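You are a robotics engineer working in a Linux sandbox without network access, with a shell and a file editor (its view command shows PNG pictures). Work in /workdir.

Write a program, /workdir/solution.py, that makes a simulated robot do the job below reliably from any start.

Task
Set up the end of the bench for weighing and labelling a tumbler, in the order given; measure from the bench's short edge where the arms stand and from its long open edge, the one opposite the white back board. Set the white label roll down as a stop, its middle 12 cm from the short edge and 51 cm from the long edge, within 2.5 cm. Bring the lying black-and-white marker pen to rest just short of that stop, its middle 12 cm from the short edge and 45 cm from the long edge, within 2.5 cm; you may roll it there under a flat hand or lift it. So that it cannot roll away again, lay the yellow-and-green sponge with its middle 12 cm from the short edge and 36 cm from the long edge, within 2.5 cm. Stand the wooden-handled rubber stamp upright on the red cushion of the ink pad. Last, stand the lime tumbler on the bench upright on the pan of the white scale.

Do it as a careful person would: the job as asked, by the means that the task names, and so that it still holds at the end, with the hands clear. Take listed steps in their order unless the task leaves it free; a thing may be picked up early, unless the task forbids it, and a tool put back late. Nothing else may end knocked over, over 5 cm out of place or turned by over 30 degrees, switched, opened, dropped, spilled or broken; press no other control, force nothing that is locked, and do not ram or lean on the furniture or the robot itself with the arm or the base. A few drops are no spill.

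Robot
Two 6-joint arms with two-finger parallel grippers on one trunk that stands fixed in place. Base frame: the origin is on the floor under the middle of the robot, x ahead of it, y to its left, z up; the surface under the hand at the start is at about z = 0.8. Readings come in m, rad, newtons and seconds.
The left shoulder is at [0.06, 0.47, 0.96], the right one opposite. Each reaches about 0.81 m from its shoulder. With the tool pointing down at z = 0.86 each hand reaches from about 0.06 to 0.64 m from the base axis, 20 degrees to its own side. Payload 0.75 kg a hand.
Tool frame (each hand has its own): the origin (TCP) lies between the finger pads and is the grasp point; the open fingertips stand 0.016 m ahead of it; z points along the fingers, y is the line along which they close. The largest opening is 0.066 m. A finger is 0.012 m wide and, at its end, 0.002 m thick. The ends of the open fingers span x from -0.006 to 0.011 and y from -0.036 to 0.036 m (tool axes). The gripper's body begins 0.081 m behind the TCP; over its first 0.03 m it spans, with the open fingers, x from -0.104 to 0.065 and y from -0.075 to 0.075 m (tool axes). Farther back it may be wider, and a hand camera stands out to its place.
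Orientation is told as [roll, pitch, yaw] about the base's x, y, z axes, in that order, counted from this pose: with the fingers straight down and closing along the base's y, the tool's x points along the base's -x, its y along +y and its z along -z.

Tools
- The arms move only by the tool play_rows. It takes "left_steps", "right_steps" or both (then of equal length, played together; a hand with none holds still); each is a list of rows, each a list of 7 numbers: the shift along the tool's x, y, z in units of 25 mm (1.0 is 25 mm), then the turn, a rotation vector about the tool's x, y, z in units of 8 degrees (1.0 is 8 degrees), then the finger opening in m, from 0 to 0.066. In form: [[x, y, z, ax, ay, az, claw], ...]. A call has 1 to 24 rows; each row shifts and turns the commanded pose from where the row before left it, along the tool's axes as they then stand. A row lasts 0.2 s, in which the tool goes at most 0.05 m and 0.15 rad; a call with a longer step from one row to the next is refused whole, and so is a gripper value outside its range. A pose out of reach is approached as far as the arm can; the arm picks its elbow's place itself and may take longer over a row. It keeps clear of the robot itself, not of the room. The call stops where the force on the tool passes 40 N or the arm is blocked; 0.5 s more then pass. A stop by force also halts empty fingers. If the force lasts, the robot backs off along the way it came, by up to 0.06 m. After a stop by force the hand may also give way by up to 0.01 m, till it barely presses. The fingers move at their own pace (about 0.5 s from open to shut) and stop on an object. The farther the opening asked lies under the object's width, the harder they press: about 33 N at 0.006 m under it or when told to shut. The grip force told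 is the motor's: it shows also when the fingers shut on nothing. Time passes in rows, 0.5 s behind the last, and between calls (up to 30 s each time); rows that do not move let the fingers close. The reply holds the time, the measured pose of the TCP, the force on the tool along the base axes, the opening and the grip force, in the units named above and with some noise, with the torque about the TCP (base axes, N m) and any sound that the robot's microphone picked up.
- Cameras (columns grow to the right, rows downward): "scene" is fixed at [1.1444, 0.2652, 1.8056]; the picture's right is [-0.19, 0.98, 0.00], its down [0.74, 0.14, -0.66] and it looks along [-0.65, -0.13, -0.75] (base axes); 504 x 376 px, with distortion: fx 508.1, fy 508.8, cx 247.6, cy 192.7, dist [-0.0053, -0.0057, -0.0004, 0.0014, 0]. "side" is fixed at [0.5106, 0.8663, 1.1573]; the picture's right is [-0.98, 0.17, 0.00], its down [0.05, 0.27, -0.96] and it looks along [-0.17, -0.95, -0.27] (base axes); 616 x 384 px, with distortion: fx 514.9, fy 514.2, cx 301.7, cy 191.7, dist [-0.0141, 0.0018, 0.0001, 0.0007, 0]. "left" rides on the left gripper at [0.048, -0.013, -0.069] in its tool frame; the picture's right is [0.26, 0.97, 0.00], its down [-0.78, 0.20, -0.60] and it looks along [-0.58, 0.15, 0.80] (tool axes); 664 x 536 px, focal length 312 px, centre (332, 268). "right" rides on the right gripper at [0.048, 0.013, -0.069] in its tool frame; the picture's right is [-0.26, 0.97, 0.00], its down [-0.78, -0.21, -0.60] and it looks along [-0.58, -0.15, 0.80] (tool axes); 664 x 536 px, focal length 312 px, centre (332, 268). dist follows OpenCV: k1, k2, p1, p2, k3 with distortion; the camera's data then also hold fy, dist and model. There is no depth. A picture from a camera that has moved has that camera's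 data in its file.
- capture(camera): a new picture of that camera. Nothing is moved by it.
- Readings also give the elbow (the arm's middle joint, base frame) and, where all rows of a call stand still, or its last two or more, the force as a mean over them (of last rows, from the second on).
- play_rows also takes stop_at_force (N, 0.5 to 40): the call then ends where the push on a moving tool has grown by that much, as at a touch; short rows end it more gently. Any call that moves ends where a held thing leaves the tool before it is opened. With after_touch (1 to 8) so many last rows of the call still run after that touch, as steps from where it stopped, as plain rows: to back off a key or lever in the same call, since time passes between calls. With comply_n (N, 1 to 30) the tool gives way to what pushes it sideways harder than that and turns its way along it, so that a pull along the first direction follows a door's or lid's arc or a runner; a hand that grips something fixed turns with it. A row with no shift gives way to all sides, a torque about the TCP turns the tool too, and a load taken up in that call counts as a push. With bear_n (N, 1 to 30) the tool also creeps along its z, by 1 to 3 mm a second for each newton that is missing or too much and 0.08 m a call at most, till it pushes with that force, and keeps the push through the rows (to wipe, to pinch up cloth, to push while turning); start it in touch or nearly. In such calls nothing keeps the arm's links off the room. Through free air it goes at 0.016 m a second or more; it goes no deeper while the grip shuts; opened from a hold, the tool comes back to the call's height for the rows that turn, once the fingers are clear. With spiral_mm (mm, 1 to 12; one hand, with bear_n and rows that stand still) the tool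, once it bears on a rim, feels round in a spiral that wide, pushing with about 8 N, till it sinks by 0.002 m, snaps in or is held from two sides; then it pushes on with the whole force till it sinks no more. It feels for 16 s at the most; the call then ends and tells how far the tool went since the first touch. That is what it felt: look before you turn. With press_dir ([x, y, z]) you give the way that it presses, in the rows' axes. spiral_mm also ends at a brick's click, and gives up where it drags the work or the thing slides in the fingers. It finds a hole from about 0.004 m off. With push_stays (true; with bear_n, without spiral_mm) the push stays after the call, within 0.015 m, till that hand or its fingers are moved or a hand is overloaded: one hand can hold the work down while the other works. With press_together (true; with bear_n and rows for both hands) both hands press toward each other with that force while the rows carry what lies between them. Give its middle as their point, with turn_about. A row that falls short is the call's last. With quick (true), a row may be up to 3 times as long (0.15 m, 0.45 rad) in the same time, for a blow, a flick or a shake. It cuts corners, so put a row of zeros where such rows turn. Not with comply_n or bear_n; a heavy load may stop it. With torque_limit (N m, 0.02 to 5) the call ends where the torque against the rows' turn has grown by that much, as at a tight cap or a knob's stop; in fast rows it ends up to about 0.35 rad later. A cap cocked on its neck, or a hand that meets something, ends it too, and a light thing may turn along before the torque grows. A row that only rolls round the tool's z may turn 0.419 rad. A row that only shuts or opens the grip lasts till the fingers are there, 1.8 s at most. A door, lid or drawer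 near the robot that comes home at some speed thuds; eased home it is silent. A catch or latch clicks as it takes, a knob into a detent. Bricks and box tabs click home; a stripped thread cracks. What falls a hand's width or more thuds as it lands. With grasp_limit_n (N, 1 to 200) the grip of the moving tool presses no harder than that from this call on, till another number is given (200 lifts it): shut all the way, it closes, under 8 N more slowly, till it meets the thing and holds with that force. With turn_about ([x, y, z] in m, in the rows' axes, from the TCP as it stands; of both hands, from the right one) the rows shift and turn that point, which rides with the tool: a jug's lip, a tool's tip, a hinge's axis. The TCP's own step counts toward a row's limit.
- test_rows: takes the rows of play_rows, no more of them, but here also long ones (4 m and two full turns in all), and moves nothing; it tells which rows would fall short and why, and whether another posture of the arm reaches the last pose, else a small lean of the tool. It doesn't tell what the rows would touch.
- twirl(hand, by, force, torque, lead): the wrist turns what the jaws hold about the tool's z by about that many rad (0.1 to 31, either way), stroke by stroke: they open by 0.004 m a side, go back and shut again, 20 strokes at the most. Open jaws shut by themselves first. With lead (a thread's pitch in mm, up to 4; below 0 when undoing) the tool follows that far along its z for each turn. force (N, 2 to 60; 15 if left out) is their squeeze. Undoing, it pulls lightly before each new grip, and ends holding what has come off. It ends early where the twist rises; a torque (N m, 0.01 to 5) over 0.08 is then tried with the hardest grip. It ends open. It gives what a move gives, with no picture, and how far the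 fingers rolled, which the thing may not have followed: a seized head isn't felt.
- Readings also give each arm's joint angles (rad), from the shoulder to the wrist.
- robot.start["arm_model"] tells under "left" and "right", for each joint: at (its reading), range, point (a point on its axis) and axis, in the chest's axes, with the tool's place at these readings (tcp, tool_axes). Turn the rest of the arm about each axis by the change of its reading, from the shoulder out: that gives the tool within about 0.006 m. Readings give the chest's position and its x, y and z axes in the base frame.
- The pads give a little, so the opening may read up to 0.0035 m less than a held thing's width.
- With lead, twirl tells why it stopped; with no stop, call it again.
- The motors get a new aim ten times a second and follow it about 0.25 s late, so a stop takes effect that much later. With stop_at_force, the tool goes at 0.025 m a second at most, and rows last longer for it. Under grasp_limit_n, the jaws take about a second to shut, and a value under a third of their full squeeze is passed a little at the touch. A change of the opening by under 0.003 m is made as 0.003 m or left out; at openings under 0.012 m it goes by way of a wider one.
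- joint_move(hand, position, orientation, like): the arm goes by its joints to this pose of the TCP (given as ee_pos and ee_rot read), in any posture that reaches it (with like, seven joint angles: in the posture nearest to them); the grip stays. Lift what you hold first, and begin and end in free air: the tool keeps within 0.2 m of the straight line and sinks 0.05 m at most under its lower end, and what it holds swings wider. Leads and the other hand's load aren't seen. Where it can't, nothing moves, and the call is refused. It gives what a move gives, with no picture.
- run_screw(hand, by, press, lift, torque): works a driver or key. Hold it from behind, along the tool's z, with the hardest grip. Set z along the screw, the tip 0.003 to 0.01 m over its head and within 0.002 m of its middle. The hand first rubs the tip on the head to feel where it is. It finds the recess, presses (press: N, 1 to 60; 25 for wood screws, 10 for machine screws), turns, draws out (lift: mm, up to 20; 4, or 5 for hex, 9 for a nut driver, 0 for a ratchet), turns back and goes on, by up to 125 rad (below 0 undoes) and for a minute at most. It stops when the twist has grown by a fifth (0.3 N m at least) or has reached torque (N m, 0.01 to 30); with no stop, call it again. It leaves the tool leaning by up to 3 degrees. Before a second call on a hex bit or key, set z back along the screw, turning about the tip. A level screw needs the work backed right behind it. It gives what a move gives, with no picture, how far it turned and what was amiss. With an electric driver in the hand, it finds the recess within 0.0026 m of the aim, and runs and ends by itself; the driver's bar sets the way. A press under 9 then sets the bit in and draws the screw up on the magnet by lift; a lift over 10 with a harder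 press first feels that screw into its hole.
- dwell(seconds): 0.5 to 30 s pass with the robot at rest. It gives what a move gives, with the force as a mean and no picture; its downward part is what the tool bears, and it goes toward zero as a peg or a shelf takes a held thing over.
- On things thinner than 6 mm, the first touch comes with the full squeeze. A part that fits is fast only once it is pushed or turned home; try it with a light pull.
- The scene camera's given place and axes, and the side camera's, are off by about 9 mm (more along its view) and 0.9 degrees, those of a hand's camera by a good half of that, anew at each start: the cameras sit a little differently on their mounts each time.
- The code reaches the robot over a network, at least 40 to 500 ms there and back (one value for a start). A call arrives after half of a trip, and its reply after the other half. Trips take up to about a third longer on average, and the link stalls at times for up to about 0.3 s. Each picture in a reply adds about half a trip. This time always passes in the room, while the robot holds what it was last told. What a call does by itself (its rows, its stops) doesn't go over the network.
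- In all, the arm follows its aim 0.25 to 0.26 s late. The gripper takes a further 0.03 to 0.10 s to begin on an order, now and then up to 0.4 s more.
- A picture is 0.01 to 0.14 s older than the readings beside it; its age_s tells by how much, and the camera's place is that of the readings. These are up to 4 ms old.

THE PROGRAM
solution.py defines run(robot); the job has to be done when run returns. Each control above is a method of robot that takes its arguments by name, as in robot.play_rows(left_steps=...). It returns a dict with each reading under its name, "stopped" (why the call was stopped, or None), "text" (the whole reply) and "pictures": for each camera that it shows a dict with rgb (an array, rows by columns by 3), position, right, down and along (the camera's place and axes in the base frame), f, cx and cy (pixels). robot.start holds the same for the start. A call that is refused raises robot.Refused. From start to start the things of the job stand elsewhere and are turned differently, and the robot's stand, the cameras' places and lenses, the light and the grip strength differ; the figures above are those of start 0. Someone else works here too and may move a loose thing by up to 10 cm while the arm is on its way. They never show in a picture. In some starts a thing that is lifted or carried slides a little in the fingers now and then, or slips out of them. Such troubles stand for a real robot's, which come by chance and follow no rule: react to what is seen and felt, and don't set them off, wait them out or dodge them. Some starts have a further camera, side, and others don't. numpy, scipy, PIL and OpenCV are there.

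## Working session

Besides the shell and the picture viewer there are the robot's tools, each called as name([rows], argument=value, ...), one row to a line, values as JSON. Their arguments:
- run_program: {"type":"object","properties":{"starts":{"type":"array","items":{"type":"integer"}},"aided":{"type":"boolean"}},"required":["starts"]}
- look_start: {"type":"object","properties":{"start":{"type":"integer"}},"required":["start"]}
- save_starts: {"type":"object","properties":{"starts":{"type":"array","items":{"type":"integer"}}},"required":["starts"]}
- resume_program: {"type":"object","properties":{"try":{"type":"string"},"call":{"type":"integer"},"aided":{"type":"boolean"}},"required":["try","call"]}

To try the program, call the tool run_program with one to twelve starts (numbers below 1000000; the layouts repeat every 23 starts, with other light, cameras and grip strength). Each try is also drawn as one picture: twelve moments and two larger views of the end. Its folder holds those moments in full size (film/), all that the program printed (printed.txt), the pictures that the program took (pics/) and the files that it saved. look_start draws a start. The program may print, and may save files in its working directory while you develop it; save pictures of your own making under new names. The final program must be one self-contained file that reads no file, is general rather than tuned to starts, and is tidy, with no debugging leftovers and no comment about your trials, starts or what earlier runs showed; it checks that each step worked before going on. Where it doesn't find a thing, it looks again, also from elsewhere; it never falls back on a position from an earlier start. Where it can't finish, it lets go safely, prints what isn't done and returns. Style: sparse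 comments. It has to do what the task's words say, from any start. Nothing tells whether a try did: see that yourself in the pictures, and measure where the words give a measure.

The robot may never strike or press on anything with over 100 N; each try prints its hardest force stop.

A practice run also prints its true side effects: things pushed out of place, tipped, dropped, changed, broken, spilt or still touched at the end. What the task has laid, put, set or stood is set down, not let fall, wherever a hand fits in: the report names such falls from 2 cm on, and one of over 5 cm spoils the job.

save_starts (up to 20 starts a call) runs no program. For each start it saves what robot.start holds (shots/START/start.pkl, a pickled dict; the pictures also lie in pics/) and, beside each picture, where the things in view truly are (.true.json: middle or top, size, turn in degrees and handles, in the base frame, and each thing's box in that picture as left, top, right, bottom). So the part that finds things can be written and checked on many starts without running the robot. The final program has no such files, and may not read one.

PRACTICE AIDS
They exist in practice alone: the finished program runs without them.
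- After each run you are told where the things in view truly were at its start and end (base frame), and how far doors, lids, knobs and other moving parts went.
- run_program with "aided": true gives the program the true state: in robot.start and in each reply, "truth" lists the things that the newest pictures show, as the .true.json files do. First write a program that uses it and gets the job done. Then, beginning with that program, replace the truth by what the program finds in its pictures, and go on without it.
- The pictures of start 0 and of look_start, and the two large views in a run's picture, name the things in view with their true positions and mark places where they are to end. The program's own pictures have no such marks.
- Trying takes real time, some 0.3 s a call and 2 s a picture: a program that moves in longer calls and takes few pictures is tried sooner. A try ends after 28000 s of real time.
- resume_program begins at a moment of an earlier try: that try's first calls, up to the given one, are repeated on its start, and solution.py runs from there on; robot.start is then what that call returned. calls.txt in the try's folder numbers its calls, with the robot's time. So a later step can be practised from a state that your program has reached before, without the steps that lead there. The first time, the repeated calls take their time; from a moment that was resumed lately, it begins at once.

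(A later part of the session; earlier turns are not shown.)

run_program(starts=[18,0,16,9,15,1], aided=true)

```text
start 18: the program ran to its end; ended at 320 s after 177 calls; force stops 0; side effects: none; picture: runs/012_start18/film.png
truly, at the start (base frame, m): label roll middle [0.466, -0.399, 0.822], turned 115.0 degrees; bench top top [0.95, -0.19, 0.8], turned -90.0 degrees; marker pen middle [0.497, 0.021, 0.809], turned 0.0 degrees; sponge middle [0.497, 0.153, 0.816]; rubber stamp middle [0.488, -0.298, 0.839], turned -179.0 degrees; ink pad top [0.65, -0.288, 0.814], turned -78.0 degrees; lime travel tumbler middle [0.513, -0.126, 0.897], turned -147.0 degrees; kitchen scale pan top [0.676, -0.098, 0.818], turned 180.0 degrees; tumbler lid middle [0.513, -0.126, 0.985], turned -147.0 degrees; kitchen scale tare button middle [0.621, 0.006, 0.819], slid to -0.0 (shut 0.0, open 0.002); kitchen scale middle [0.676, -0.08, 0.809], turned 180.0 degrees
truly, at the end (base frame, m): label roll middle [0.351, -0.214, 0.822], turned 158.0 degrees; bench top top [0.95, -0.19, 0.8], turned -90.0 degrees; marker pen middle [0.351, -0.155, 0.809], turned -13.0 degrees; sponge middle [0.35, -0.059, 0.816]; rubber stamp middle [0.654, -0.284, 0.853], turned 104.0 degrees; ink pad top [0.65, -0.288, 0.814], turned -78.0 degrees; lime travel tumbler middle [0.659, -0.112, 0.915], turned -129.0 degrees; kitchen scale pan top [0.676, -0.098, 0.818], turned 180.0 degrees
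truly, parts that move: kitchen scale tare button slides from 0 (shut) to 2 (open) mm: -0 at the start, -0 to -0 on the way, -0 at the end; top drawer unit drawer slides from 0 (shut) to 455 (open) mm: 0 at the start, 0 to 0 on the way, 0 at the end; right counter flask box lid turns from 0 (shut) to 170 (open) degrees: -0 at the start, -0 to -0 on the way, -0 at the end
138   REFUGE True [-0.0, -0.0, -4.0, 0.5, -0.4, -0.0]
All five things are in place.
calls 177 pictures 63 cpu 42

start 0: the program ran to its end; ended at 315 s after 146 calls; force stops 0; side effects: none; picture: runs/012_start0/film.png
truly, at the start (base frame, m): label roll middle [0.36, 0.04, 0.822], turned 33.0 degrees; marker pen middle [0.35, 0.25, 0.809], turned 0.0 degrees; sponge middle [0.441, 0.328, 0.816]; rubber stamp middle [0.452, 0.058, 0.839], turned -94.0 degrees; ink pad top [0.529, -0.04, 0.814], turned -87.0 degrees; lime travel tumbler middle [0.429, 0.138, 0.897], turned -86.0 degrees; kitchen scale pan top [0.605, 0.172, 0.818], turned 180.0 degrees; tumbler lid middle [0.429, 0.138, 0.985], turned -86.0 degrees; ink pad middle [0.565, -0.038, 0.808], turned -87.0 degrees; kitchen scale tare button middle [0.55, 0.276, 0.819], slid to -0.0 (shut 0.0, open 0.002); kitchen scale middle [0.605, 0.19, 0.809], turned 180.0 degrees; tumbler lid middle [0.78, -0.08, 0.985], turned 180.0 degrees
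truly, at the end (base frame, m): label roll middle [0.354, -0.107, 0.822], turned -7.0 degrees; marker pen middle [0.35, -0.043, 0.809], turned 6.0 degrees; sponge middle [0.346, 0.029, 0.816]; rubber stamp middle [0.53, -0.038, 0.853], turned -87.0 degrees; ink pad top [0.529, -0.04, 0.814], turned -87.0 degrees; lime travel tumbler middle [0.609, 0.175, 0.915], turned -85.0 degrees; kitchen scale pan top [0.605, 0.172, 0.818], turned 180.0 degrees; tumbler lid middle [0.609, 0.175, 1.003], turned -85.0 degrees; kitchen scale tare button middle [0.55, 0.276, 0.819], slid to -0.0 (shut 0.0, open 0.002)
truly, parts that move: kitchen scale tare button slides from 0 (shut) to 2 (open) mm: -0 at the start, -0 to -0 on the way, -0 at the end; right counter flask box lid turns from 0 (shut) to 170 (open) degrees: -0 at the start, -0 to -0 on the way, -0 at the end; middle counter flask box lid turns from 0 (shut) to 170 (open) degrees: -0 at the start, -0 to -0 on the way, -0 at the end
All five things are in place.
calls 146 pictures 56 cpu 39

start 16: the program ran to its end; ended at 273 s after 144 calls; force stops 0; side effects: none; picture: runs/012_start16/film.png
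truly, at the start (base frame, m): label roll middle [0.418, -0.2, 0.822], turned -135.0 degrees; marker pen middle [0.365, 0.101, 0.809], turned 0.0 degrees; sponge middle [0.434, 0.207, 0.816]; rubber stamp middle [0.441, -0.284, 0.839], turned -174.0 degrees; ink pad top [0.605, -0.26, 0.814], turned -173.0 degrees; lime travel tumbler middle [0.493, -0.058, 0.897], turned -79.0 degrees; kitchen scale pan top [0.628, -0.048, 0.818], turned -180.0 degrees; tumbler lid middle [0.493, -0.058, 0.985], turned -79.0 degrees; kitchen scale tare button middle [0.573, 0.056, 0.819], slid to -0.0 (shut 0.0, open 0.002); kitchen scale middle [0.628, -0.03, 0.809], turned -180.0 degrees; ink pad middle [0.609, -0.295, 0.808], turned -173.0 degrees
truly, at the end (base frame, m): label roll middle [0.35, -0.155, 0.822], turned -136.0 degrees; bench top top [0.95, -0.14, 0.8], turned -90.0 degrees; marker pen middle [0.35, -0.102, 0.809], turned -14.0 degrees; sponge middle [0.344, -0.007, 0.816]; rubber stamp middle [0.61, -0.258, 0.853], turned -171.0 degrees; ink pad top [0.605, -0.26, 0.814], turned -173.0 degrees; lime travel tumbler middle [0.629, -0.049, 0.915], turned -62.0 degrees; kitchen scale pan top [0.628, -0.048, 0.818], turned -180.0 degrees
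truly, parts that move: kitchen scale tare button slides from 0 (shut) to 2 (open) mm: -0 at the start, -0 to -0 on the way, -0 at the end; top drawer unit drawer slides from 0 (shut) to 455 (open) mm: 0 at the start, 0 to 0 on the way, 0 at the end; right counter flask box lid turns from 0 (shut) to 170 (open) degrees: -0 at the start, -0 to -0 on the way, -0 at the end
All five things are in place.
calls 144 pictures 55 cpu 37

start 9: the program ran to its end; ended at 320 s after 176 calls; force stops 0; side effects: none; picture: runs/012_start9/film.png
truly, at the start (base frame, m): label roll middle [0.352, -0.347, 0.822], turned 118.0 degrees; marker pen middle [0.32, -0.026, 0.809], turned 0.0 degrees; sponge middle [0.352, 0.114, 0.816]; rubber stamp middle [0.38, -0.238, 0.839], turned -171.0 degrees; ink pad top [0.597, -0.298, 0.814], turned -46.0 degrees; lime travel tumbler middle [0.492, -0.043, 0.897], turned 81.0 degrees; kitchen scale pan top [0.633, -0.048, 0.818], turned 180.0 degrees; tumbler lid middle [0.492, -0.043, 0.985], turned 81.0 degrees; kitchen scale tare button middle [0.578, 0.056, 0.819], slid to -0.0 (shut 0.0, open 0.002); kitchen scale middle [0.633, -0.03, 0.809], turned 180.0 degrees; ink pad middle [0.623, -0.273, 0.808], turned -46.0 degrees
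truly, at the end (base frame, m): label roll middle [0.351, -0.159, 0.822], turned 114.0 degrees; bench top top [0.95, -0.14, 0.8], turned -90.0 degrees; marker pen middle [0.353, -0.09, 0.809], turned 0.0 degrees; sponge middle [0.35, -0.015, 0.816]; rubber stamp middle [0.6, -0.3, 0.853], turned 134.0 degrees; ink pad top [0.597, -0.298, 0.814], turned -46.0 degrees; lime travel tumbler middle [0.637, -0.048, 0.915], turned 78.0 degrees; kitchen scale pan top [0.633, -0.048, 0.818], turned 180.0 degrees
truly, parts that move: kitchen scale tare button slides from 0 (shut) to 2 (open) mm: -0 at the start, -0 to -0 on the way, -0 at the end; top drawer unit drawer slides from 0 (shut) to 455 (open) mm: 0 at the start, 0 to 0 on the way, 0 at the end; right counter flask box lid turns from 0 (shut) to 170 (open) degrees: -0 at the start, -0 to -0 on the way, -0 at the end
 15 MISHAP something has moved
 30   REFUGE True [-0.0, 0.0, -4.6, -1.6, -0.4, -0.0]
All five things are in place.
calls 176 pictures 68 cpu 44

start 15: the program ran to its end; ended at 270 s after 148 calls; force stops 0; side effects: none; picture: runs/012_start15/film.png
truly, at the start (base frame, m): label roll middle [0.297, -0.159, 0.822], turned -171.0 degrees; marker pen middle [0.35, 0.241, 0.809], turned 0.0 degrees; sponge middle [0.361, 0.344, 0.816]; rubber stamp middle [0.44, 0.049, 0.839], turned -4.0 degrees; ink pad top [0.633, -0.063, 0.814], turned -21.0 degrees; lime travel tumbler middle [0.348, 0.151, 0.897], turned -122.0 degrees; kitchen scale pan top [0.605, 0.163, 0.818], turned 180.0 degrees; tumbler lid middle [0.348, 0.151, 0.985], turned -122.0 degrees; kitchen scale tare button middle [0.55, 0.267, 0.819], slid to -0.0 (shut 0.0, open 0.002); kitchen scale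 middle [0.605, 0.181, 0.809], turned 180.0 degrees
truly, at the end (base frame, m): label roll middle [0.352, -0.106, 0.822], turned -171.0 degrees; marker pen middle [0.351, -0.05, 0.809], turned 0.0 degrees; sponge middle [0.345, 0.041, 0.816]; rubber stamp middle [0.638, -0.065, 0.853], turned -11.0 degrees; ink pad top [0.633, -0.063, 0.814], turned -21.0 degrees; lime travel tumbler middle [0.605, 0.161, 0.915], turned -123.0 degrees; kitchen scale pan top [0.605, 0.163, 0.818], turned 180.0 degrees; tumbler lid middle [0.605, 0.161, 1.003], turned -123.0 degrees; kitchen scale tare button middle [0.55, 0.267, 0.819], slid to -0.0 (shut 0.0, open 0.002)
truly, parts that move: kitchen scale tare button slides from 0 (shut) to 2 (open) mm: -0 at the start, -0 to -0 on the way, -0 at the end; right counter flask box lid turns from 0 (shut) to 170 (open) degrees: -0 at the start, -0 to -0 on the way, -0 at the end; middle counter flask box lid turns from 0 (shut) to 170 (open) degrees: -0 at the start, -0 to -0 on the way, -0 at the end
All five things are in place.
calls 148 pictures 57 cpu 40

start 1: the program ran to its end; ended at 282 s after 149 calls; force stops 0; side effects: none; picture: runs/012_start1/film.png
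truly, at the start (base frame, m): label roll middle [0.476, -0.355, 0.822], turned 88.0 degrees; marker pen middle [0.525, -0.061, 0.809], turned 0.0 degrees; sponge middle [0.559, 0.098, 0.816]; rubber stamp middle [0.482, -0.276, 0.839], turned -176.0 degrees; ink pad top [0.687, -0.324, 0.814], turned 156.0 degrees; lime travel tumbler middle [0.504, -0.199, 0.897], turned 42.0 degrees; kitchen scale pan top [0.695, -0.148, 0.818], turned -180.0 degrees; tumbler lid middle [0.504, -0.199, 0.985], turned 43.0 degrees; kitchen scale tare button middle [0.64, -0.044, 0.819], slid to -0.0 (shut 0.0, open 0.002); kitchen scale middle [0.695, -0.13, 0.809], turned -180.0 degrees
truly, at the end (base frame, m): label roll middle [0.352, -0.257, 0.822], turned 89.0 degrees; marker pen middle [0.355, -0.19, 0.809], turned 0.0 degrees; sponge middle [0.35, -0.109, 0.816]; rubber stamp middle [0.689, -0.324, 0.853], turned 155.0 degrees; ink pad top [0.687, -0.324, 0.814], turned 156.0 degrees; lime travel tumbler middle [0.683, -0.161, 0.915], turned 62.0 degrees; kitchen scale pan top [0.695, -0.148, 0.818], turned -180.0 degrees
truly, parts that move: kitchen scale tare button slides from 0 (shut) to 2 (open) mm: -0 at the start, -0 to -0 on the way, -0 at the end; top drawer unit drawer slides from 0 (shut) to 455 (open) mm: 0 at the start, 0 to 0 on the way, 0 at the end; right counter flask box lid turns from 0 (shut) to 170 (open) degrees: -0 at the start, -0 to -0 on the way, -0 at the end
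All five things are in place.
calls 149 pictures 57 cpu 41
```

View /workdir/runs/012_start18/film.png

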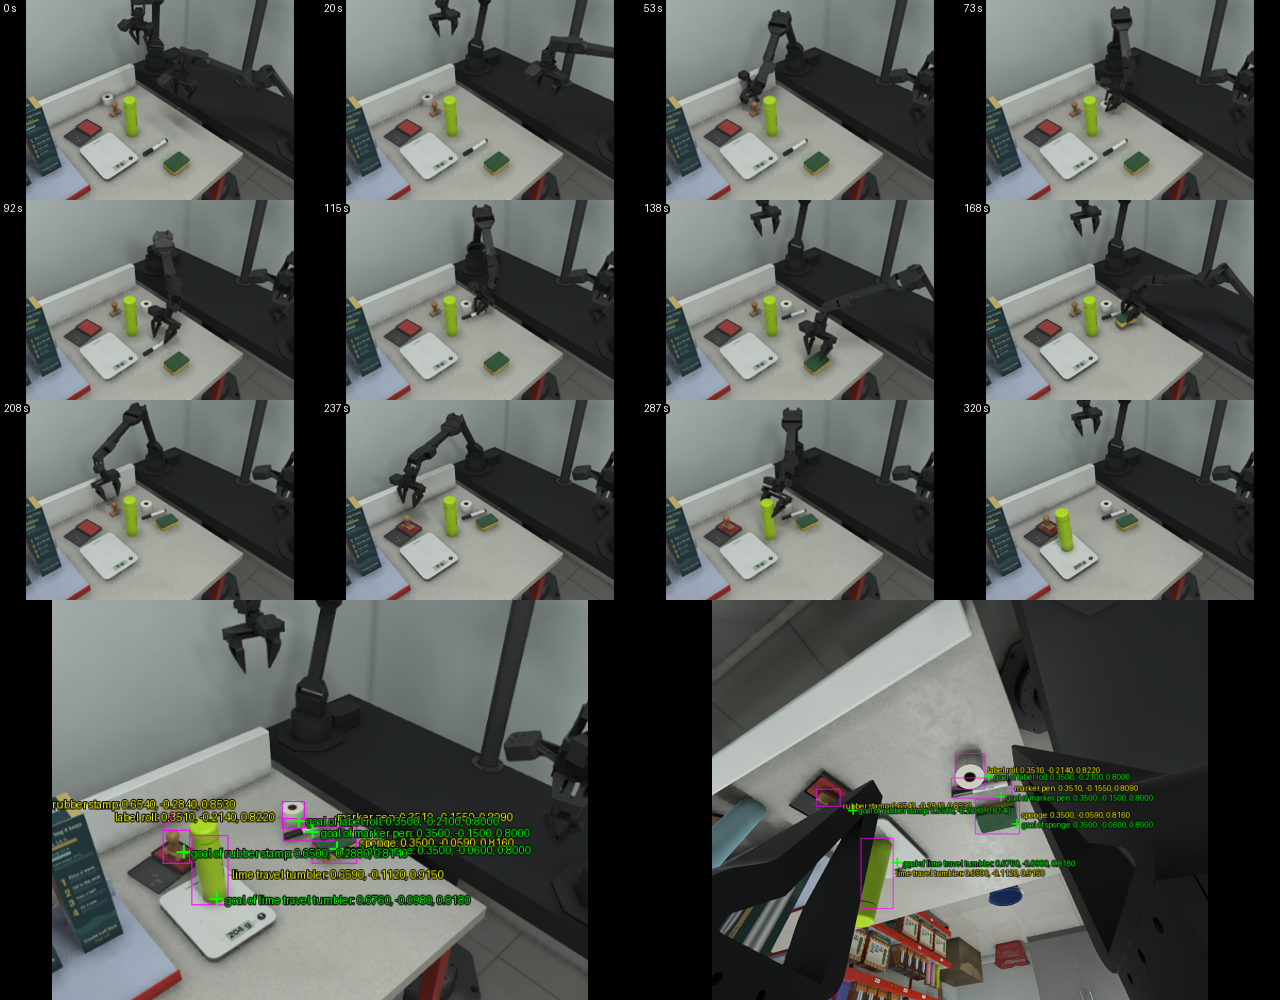

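```bash
cd /workdir && for s in 18 9; do grep -v "option\|    move\|  load" runs/012_start$s/notes.txt | cut -c1-140; echo; done | head -190
```

```text
  0   look scene RO1.3 PE1.3 SP1.4 ST1.1 PA1.4 TU1.4 SC1.3
  0   look side ro0.7 pe1.1 sp1.1 st0.9 pa1.4 tu1.3 sc1.3
  0   look left pe1.2 sp1.4 sc1.3  [4, 3, 1] [1.8, -0.1, -1.8]
  0   look right ro1.4 sp1.3 st1.3 pa1.4 pe1.3  [-2, 2, 7] [3.0, 1.7, 2.8]
  2   look right pe0.9 sp1.0 st1.2 pa1.4  [-2, 0, 5] [2.9, 2.4, 2.3]
  4   look right ro1.3 pe1.2 sp1.3 st1.2 tu1.2 sc1.2  [1, -1, 9] [3.7, 0.9, 3.0]
  6   look left sp1.3  [4, 3, 4] [1.5, 0.2, -2.2]
  8   look left pe1.0 sp1.3 sc1.3  [3, 5, 5] [1.9, -0.0, -2.0]
 10   look left ro1.4 pe1.0 sp1.4 st1.1 pa1.4 tu1.4 sc1.3  [2, 7, 3] [1.3, 0.8, -1.9]
 11   look scene ro1.3 pe1.3 sp1.4 st0.9 pa1.4 tu1.4 sc1.3
 12   look side ro0.9 pe1.0 sp1.0 st1.0 pa1.4 tu1.4 sc1.3
 12 PLAN roll right  [-75.0, 0.0, 35.0]
 15   look right ro1.3  [-5, -7, -2] [3.9, 3.3, 1.7]
 18   look right ro1.3  [-4, -9, -5] [3.0, 3.4, 1.7]
 23   gripped 0.057 20.9 [1.5178, 1.2167, 0.6087, 3.6047, -1.0557, 1.7053]
 25   look right   [-4, -9, -5] [3.0, 3.4, 1.7]
 25   held 0.057 21.0 [0.3, 0.1, -0.8] [0.2, 0.9, -0.2]
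 27   look right st1.1  [-3, -11, -5] [1.8, 3.5, -0.2]
 27   held 0.057 20.9 [0.5, 0.2, -1.0] [0.2, 1.0, -0.2]
 29   look right pa1.1  [-3, -10, -5] [1.8, 3.5, -1.1]
 29   held 0.057 21.2 [0.6, 0.2, -1.2] [0.2, 1.0, -0.2]
 31   look scene pe1.3 sp1.4 st1.1 pa1.4 tu1.4 sc1.3
 32   look right   [-2, -10, -5] [1.8, 3.5, -1.1]
 32   held 0.057 21.2 [0.6, 0.2, -1.1] [0.2, 1.0, -0.2]
 34   set [-1.3071, -0.0027, 0.2315, -2.7352, 12.4976, -1.8788]
 39   look right ro1.4 st1.1 tu1.1  [-1, -9, -5] [-0.0, 3.7, -0.8]
 40   look scene ro1.3 pe1.3 sp1.4 pa1.4 tu1.4 sc1.3
 41   look side ro1.3 pe1.0 sp1.0 st1.0 pa1.4 tu1.4 sc1.3
 41 PLACED roll [0.779, -2.2131, -0.0573]
 41 PLAN pen right  [-0.0, 8.0, 34.0]
 43   look right pe0.8 sp1.3 tu1.1 sc1.2  [6, -7, -2] [0.1, 2.9, 0.6]
 47   look right pe0.8 sc1.3  [6, -7, -3] [0.4, 2.6, 0.4]
 51   gripped 0.0155 20.9 [1.142, -1.0263, -0.104, 0.7893, -5.407, -5.2133]
 53   look right   [6, -7, -3] [0.4, 2.6, 0.4]
 53   held 0.0155 21.1 [0.0, -0.0, -0.0] [0.0, 0.0, 0.0]
 55   look scene ro1.3 sp1.4 st1.1 pa1.4 tu1.4 sc1.3
 56   look right pa1.0 sc1.1  [5, -9, -3] [-0.3, 2.7, -1.5]
 56   held 0.0155 21.0 [0.0, -0.0, -0.0] [0.0, 0.0, 0.0]
 59   set [-1.1891, -1.1337, 0.7908, -2.6118, 7.2094, -2.6041]
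 64   look right ro1.4 pe0.9 st1.2 pa1.3 tu1.3  [3, -10, -4] [-0.6, 2.8, -0.9]
 65   look scene ro1.3 pe1.4 sp1.4 st1.1 pa1.4 tu1.4 sc1.3
 66   look side ro1.3 sp1.0 st0.9 pa1.4 tu1.4 sc1.3
 66 PLACED pen [-0.2602, -2.7971, -0.2793]
 66 PLAN sponge left  [0.0, 0.0, 30.0]
 69   look left sp1.4  [5, 6, 3] [1.9, -0.2, -1.9]
 73   look left sp1.3  [6, 5, 2] [2.1, 0.1, -2.0]
 80   STOPPED stopped in row 2 (left hand): the held thing left the tool; the commanded pose is now the measured one 0.044 6.2
 82   gripped 0.044 6.5 [-1.7017, -0.0936, -0.754, 5.7195, 5.7331, -8.498]
 84   look left   [6, 5, 2] [2.1, 0.1, -2.0]
 84   held 0.0437 6.7 [-0.0, 0.0, -0.0] [0.0, 0.0, 0.0]
 86   look scene ro1.3 pe1.3 st1.1 pa1.4 tu1.4 sc1.3
 87   look left tu1.3 sc1.0 pe0.6  [9, 2, 1] [2.6, -0.9, -1.7]
 87   held 0.0437 6.5 [-0.0, 0.0, -0.0] [0.0, 0.0, 0.0]
 90   set [-0.6273, 1.3549, 1.5669, 5.1891, -3.6401, -1.2246]
 94   look left pe1.1 sp1.4 pa1.0 tu1.4 sc1.2  [10, 1, 1] [2.5, -1.0, -1.8]
 96   look left pe1.0 sp1.4 pa1.2 tu1.4 sc1.3  [10, 2, 1] [2.5, -1.0, -1.7]
 97   look scene ro1.3 pe1.3 sp1.4 st1.0 pa1.4 tu1.4 sc1.3
 98   look side ro1.3 pe0.9 st0.9 pa1.4 tu1.4 sc1.3
 98 PLACED sponge [0.078, 1.2627, -0.0805]
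 98 PLAN stamp right  [91.0, 0.0, 24.0]
101   look right ro1.3 pe1.0 st0.8 pa1.2 tu1.4 sc1.3  [10, -3, 9] [3.6, -1.0, 0.5]
105   look right ro1.2 st1.3 pa1.4 tu1.4 sc1.2  [10, -3, 7] [3.6, -0.7, 0.1]
112   gripped 0.0292 20.7 [-1.4286, -0.8821, -0.0509, -0.8075, 2.4436, -4.0557]
114   look right ro1.4 pe0.9 pa1.4 tu1.4 sc1.2  [8, -3, 7] [3.4, -0.8, -0.4]
114   held 0.0292 20.5 [0.5, 0.5, -2.5] [0.5, -2.2, -0.2]
116   look scene ro1.3 pe1.3 sp1.4 pa1.4 tu1.4 sc1.3
117   look right pa1.4  [5, -6, 4] [2.4, -0.1, 0.2]
117   held 0.0289 21.5 [1.3, 1.0, -3.5] [-2.8, -3.3, 0.1]
119   set [-2.3207, -1.6486, -1.8303, -5.9437, 15.5739, -0.2234]
124   look right st1.3 pa1.2  [7, -6, 3] [2.7, 0.8, 0.7]
125   look scene ro1.3 pe1.3 sp1.4 st1.1 pa1.1 tu1.4 sc1.3
126   look side ro1.3 pe0.9 st1.1 pa1.0 tu1.4 sc1.3
126 PLACED stamp [2.4989, -3.6448, 0.5644]
126 PLAN tumbler right  [15.0, 0.0, 50.0]
128   look right st1.2 pa0.9 tu1.2 sc1.2  [5, -9, -3] [0.0, 2.4, -0.2]
131   look right st1.3 pa1.1 tu1.4 sc1.2  [7, -11, -3] [0.1, 1.8, -0.6]
134   gripped 0.0555 21.4 [0.4992, 0.6062, 2.3169, 0.9396, -3.061, 0.1135]
136   look right st1.2 pa0.9 sc1.2  [8, -11, -2] [0.4, 1.7, -0.5]
136   held 0.0555 21.3 [0.3, -0.1, -0.2] [0.1, 0.1, -0.1]
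138   look right sc0.9  [10, -10, 0] [1.0, 0.9, -0.8]
138   held 0.0536 20.3 [30.0, -0.7, 17.7] [0.3, 1.5, -0.3]
138   REFUGE True [-0.0, -0.0, -4.0, 0.5, -0.4, -0.0]
139   set [-2.6163, -1.8718, 0.0146, -6.2779, 14.1255, -7.2877]
144   look right st1.2 tu1.4 sc1.2  [9, -8, 1] [0.8, 1.1, -0.3]
145   look scene ro1.4 pe1.3 sp1.4 st1.2 pa1.1 tu1.4 sc1.3
146   look side ro1.4 pe0.9 st1.0 pa1.0 tu1.4 sc1.3
146 PLAN tumbler right  [13.0, 0.0, 50.0]
148   look right st1.3 pa1.0 tu1.4 sc1.2  [6, -8, -4] [0.1, 2.2, -0.2]
150   look right st1.3 pa1.1 tu1.4 sc1.2  [8, -10, -3] [0.1, 1.9, -0.5]
153   gripped 0.0536 20.8 [0.517, -0.7551, 0.8423, -6.3981, 1.6891, 0.9553]
155   look right st1.2 pa0.8 sc1.2  [9, -10, -3] [0.3, 1.7, -0.4]
155   held 0.0536 20.8 [-0.3, 0.3, 0.5] [-0.1, -0.2, 0.1]
157   look right sc1.1  [11, -10, 0] [1.0, 0.9, -0.5]
157   held 0.0536 21.1 [-0.1, 0.3, 0.5] [-0.1, -0.3, 0.0]
159   look right sc1.2  [11, -10, 0] [1.2, 0.9, -0.2]
159   held 0.0536 21.3 [-0.1, 0.3, 0.4] [-0.1, -0.3, 0.0]
161   look scene ro1.3 pe1.3 sp1.4 st1.1 pa0.9 sc1.3
162   look right   [11, -10, 0] [1.2, 0.9, -0.2]
162   held 0.0536 21.3 [-0.1, 0.3, 0.4] [-0.1, -0.2, 0.0]
165   set [-0.0039, 0.0453, -0.4395, -1.1043, 6.5786, -1.5588]
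170   look right tu1.4  [10, -10, -1] [1.2, 1.0, -0.1]
171   look scene ro1.3 pe1.3 sp1.4 st1.1 pa1.0 tu1.4 sc1.3
172   look side ro1.3 pe0.9 st1.2 pa1.0 tu1.4 sc1.3
172 PLACED tumbler [-16.7619, -14.6973, -0.0893]
174   look scene ro1.3 pe1.3 sp1.4 st1.1 pa1.1 tu1.4 sc1.3
175   look side ro1.3 pe0.9 st1.1 pa1.0 tu1.4 sc1.3
176   look left ro1.4 pe1.1 sp1.3 st1.2 pa1.0 tu1.4 sc1.1  [5, 6, 2] [1.3, 0.7, -2.0]
177   look right ro1.4 pe0.8 sp1.3 pa1.2 tu1.4 sc1.2  [6, 1, 5] [3.9, 1.0, 3.4]

  0   look scene PE1.3 SP1.4 PA1.4 TU1.4
  0   look side pa1.4 tu1.4 ST0.9 SC1.3
  0   look left sp1.3 tu1.3 sc1.3 pe1.0  [-3, -4, 4] [-3.1, 1.2, 2.1]
  0   look right pe0.9 sp1.4 pa1.4 tu1.2 st1.3 sc1.1 RO1.4  [-2, 3, 6] [2.5, 1.6, 6.4]
  2   look right ro1.4 pe0.7 st1.4 pa1.4  [-2, 3, 6] [2.6, 1.5, 6.0]
  4   look right ro1.0 pe1.1 sp1.3 st1.3 pa1.2 tu1.3 sc1.2  [2, -1, 4] [2.7, -0.2, 6.6]
  6   look left sp1.3 tu1.2  [-3, -3, 6] [-3.7, 0.5, 2.2]
  8   look left pe0.9 sp1.3 sc1.3  [-5, -4, 6] [-3.6, 1.2, 2.4]
 10   look left ro1.3 sp1.4 st1.1 tu1.4 sc1.3  [0, 0, 4] [-3.2, -1.9, 2.2]
 11   look scene ro1.4 pe1.3 sp1.4 st1.1 pa1.4 tu1.4 sc1.3
 12   look side st1.0 pa1.3 tu1.4 sc1.3
 12 PLAN roll right  [-68.0, 0.0, 35.0]
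 15   look right RO1.3  [2, -1, -4] [2.3, 3.9, 6.4]
 15 MISHAP something has moved
 16   look scene pe1.3 sp1.4 st1.1 pa1.4 tu1.4 sc1.3
 17   look side st1.0 pa1.3 tu1.4 sc1.3
 18   look scene pe1.3 sp1.4 st1.1 pa1.4 tu1.4 sc1.3
 19   look side st1.1 pa1.2 tu1.4 sc1.3
 19 FIND ['roll', 'roll'] ('right', np.float64(0.31794378397102024), np.float64(-0.3150535903348299), 0)
 21   look right ro1.4 pe1.0 st1.1 pa1.4  [-4, 2, 4] [2.4, 1.3, 6.2]
 21 PLAN roll right  [112.0, -0.0, -30.0]
 24   look right ro1.4 st0.9  [-8, -2, -4] [1.4, 3.6, 4.1]
 26   look right ro1.4  [-6, -2, -5] [1.3, 3.7, 3.8]
 28   gripped 0.0566 27.2 [0.0663, -0.227, 0.3809, -3.0473, 4.5041, 2.4527]
 30   look right   [-6, -2, -5] [1.3, 3.7, 3.8]
 30   held 0.0564 27.0 [-10.6, 0.1, 17.2] [0.2, -1.9, 0.2]
 30   REFUGE True [-0.0, 0.0, -4.6, -1.6, -0.4, -0.0]
 31   set [0.0613, 0.7103, -0.1881, -7.04, 3.6214, 0.5943]
 36   look right ro1.4 st1.0  [-6, -2, -5] [1.1, 4.1, 3.9]
 37   look scene pe1.3 sp1.4 st1.1 pa1.4 tu1.4 sc1.3
 38   look side st1.0 pa1.3 tu1.4 sc1.3
 38 PLAN roll right  [112.0, 0.0, -30.0]
 40   look right ro1.4 st1.1  [-7, -2, -4] [0.9, 4.1, 4.0]
 43   look right ro1.4  [-6, -2, -5] [0.9, 4.1, 3.8]
 48   gripped 0.0564 26.9 [1.2814, 0.833, -0.8433, -1.5322, -2.9667, -6.347]
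 50   look right   [-6, -2, -5] [0.9, 4.1, 3.8]
 50   held 0.0564 26.7 [-1.5, -0.0, -0.3] [0.1, -1.8, -0.0]
 52   look right st1.0  [-3, -2, -3] [0.4, 5.1, 3.6]
 52   held 0.0564 26.8 [-1.5, -0.1, -0.3] [0.2, -1.9, 0.0]
 54   look scene pe1.3 sp1.4 pa1.4 tu1.4 sc1.3
 55   look right   [-3, -2, -3] [0.4, 5.1, 3.6]
 55   held 0.0564 27.4 [-1.6, -0.1, -0.3] [0.2, -1.9, 0.1]
 58   set [-0.7034, -0.0748, -1.9148, 2.9711, 6.034, -6.7863]
 63   look right ro1.4 pe0.8  [-2, 0, -5] [1.0, 5.4, 4.6]
 64   look scene pe1.2 sp1.4 st1.0 pa1.4 tu1.4 sc1.3
 65   look side ro1.0 pa1.3 tu1.4 sc1.3
 65 PLACED roll [0.2401, 1.5502, 0.1262]
 65 PLAN pen right  [-0.0, 0.0, 12.0]
 68   look right ro1.3 pe1.0 sp1.1 tu1.2 sc1.1  [-2, 0, -1] [0.1, 2.3, 5.0]
 70   look right pe0.9 pa1.0 tu1.3 sc1.3  [-1, -1, -1] [0.4, 2.0, 4.7]
 73   gripped 0.0157 26.9 [0.5355, -0.5627, -1.0536, -1.065, -1.3002, -0.2098]
 75   look right   [-1, -1, -1] [0.4, 2.0, 4.7]
 75   held 0.0157 27.2 [-0.0, 0.0, -0.0] [0.0, 0.0, 0.0]
 77   look scene sp1.4 pa1.4 tu1.4 sc1.3
 78   look right ro1.2  [0, -1, -1] [0.5, 2.0, 4.8]
 78   held 0.0157 27.0 [-0.0, 0.0, -0.0] [0.0, 0.0, 0.0]
 81   set [-1.1248, -1.388, 0.6527, -2.3912, 5.9182, -1.7171]
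 86   look right ro1.2 pe0.9 pa1.4 tu1.4  [0, 0, -3] [0.8, 1.3, 4.4]
 87   look scene pe1.3 sp1.4 st0.9 pa1.4 tu1.4 sc1.3
 88   look side ro1.2 st0.9 pa1.4 tu1.4 sc1.3
 88 PLACED pen [1.8741, 8.7252, 0.1167]
 88 PLAN sponge left  [-0.0, 0.0, 20.0]
 91   look left sp1.4 sc1.2 pe0.8  [-5, -3, 4] [-4.9, 1.4, 3.9]
 95   look left sp1.4 sc1.3  [-4, -3, 3] [-4.7, 1.2, 4.0]
102   gripped 0.0463 6.3 [0.5143, -0.5834, -0.3307, -12.1578, 1.4769, 0.8903]
104   look left sc1.2  [-5, -4, 2] [-4.3, 1.4, 3.7]
104   held 0.0463 5.8 [0.0, -0.0, 0.0] [0.0, 0.0, 0.0]
106   look scene pe1.1 st1.1 pa1.4 tu1.4 sc1.3
107   look left tu1.1 sc1.2  [-4, -6, 0] [-4.1, 1.5, 3.0]
107   held 0.0463 5.6 [0.0, -0.0, 0.0] [0.0, 0.0, 0.0]
111   set [-0.6687, 0.7081, 5.775, 7.3432, 8.8379, -1.9992]
115   look left pe0.9 sp1.3 tu1.4 sc1.2  [-5, -5, 0] [-3.8, 2.0, 2.8]
117   look left pe1.2 sp1.4 tu1.4 sc1.2  [-5, -5, 0] [-3.7, 2.1, 2.7]
118   look scene ro1.4 pe1.2 sp1.4 st1.1 pa1.4 tu1.4 sc1.3
119   look side ro1.1 st0.9 pa1.3 tu1.4 sc1.3
119 PLACED sponge [0.3529, -1.1442, 0.1094]
119 PLAN stamp right  [24.0, 0.0, 24.0]
122   look right ro1.4 pe1.1 sp1.2 st1.3 pa1.2 sc1.0  [-1, 4, 4] [-1.1, 0.7, 3.8]
125   look right ro1.3 st1.2 pa1.4 sc1.0  [0, 1, 3] [-0.7, -0.4, 3.3]
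129   gripped 0.0294 27.1 [0.3872, 0.91, 0.5608, 0.6481, -0.0895, -0.224]
131   look right ro1.4  [1, 2, 3] [-0.7, -0.5, 3.2]
```

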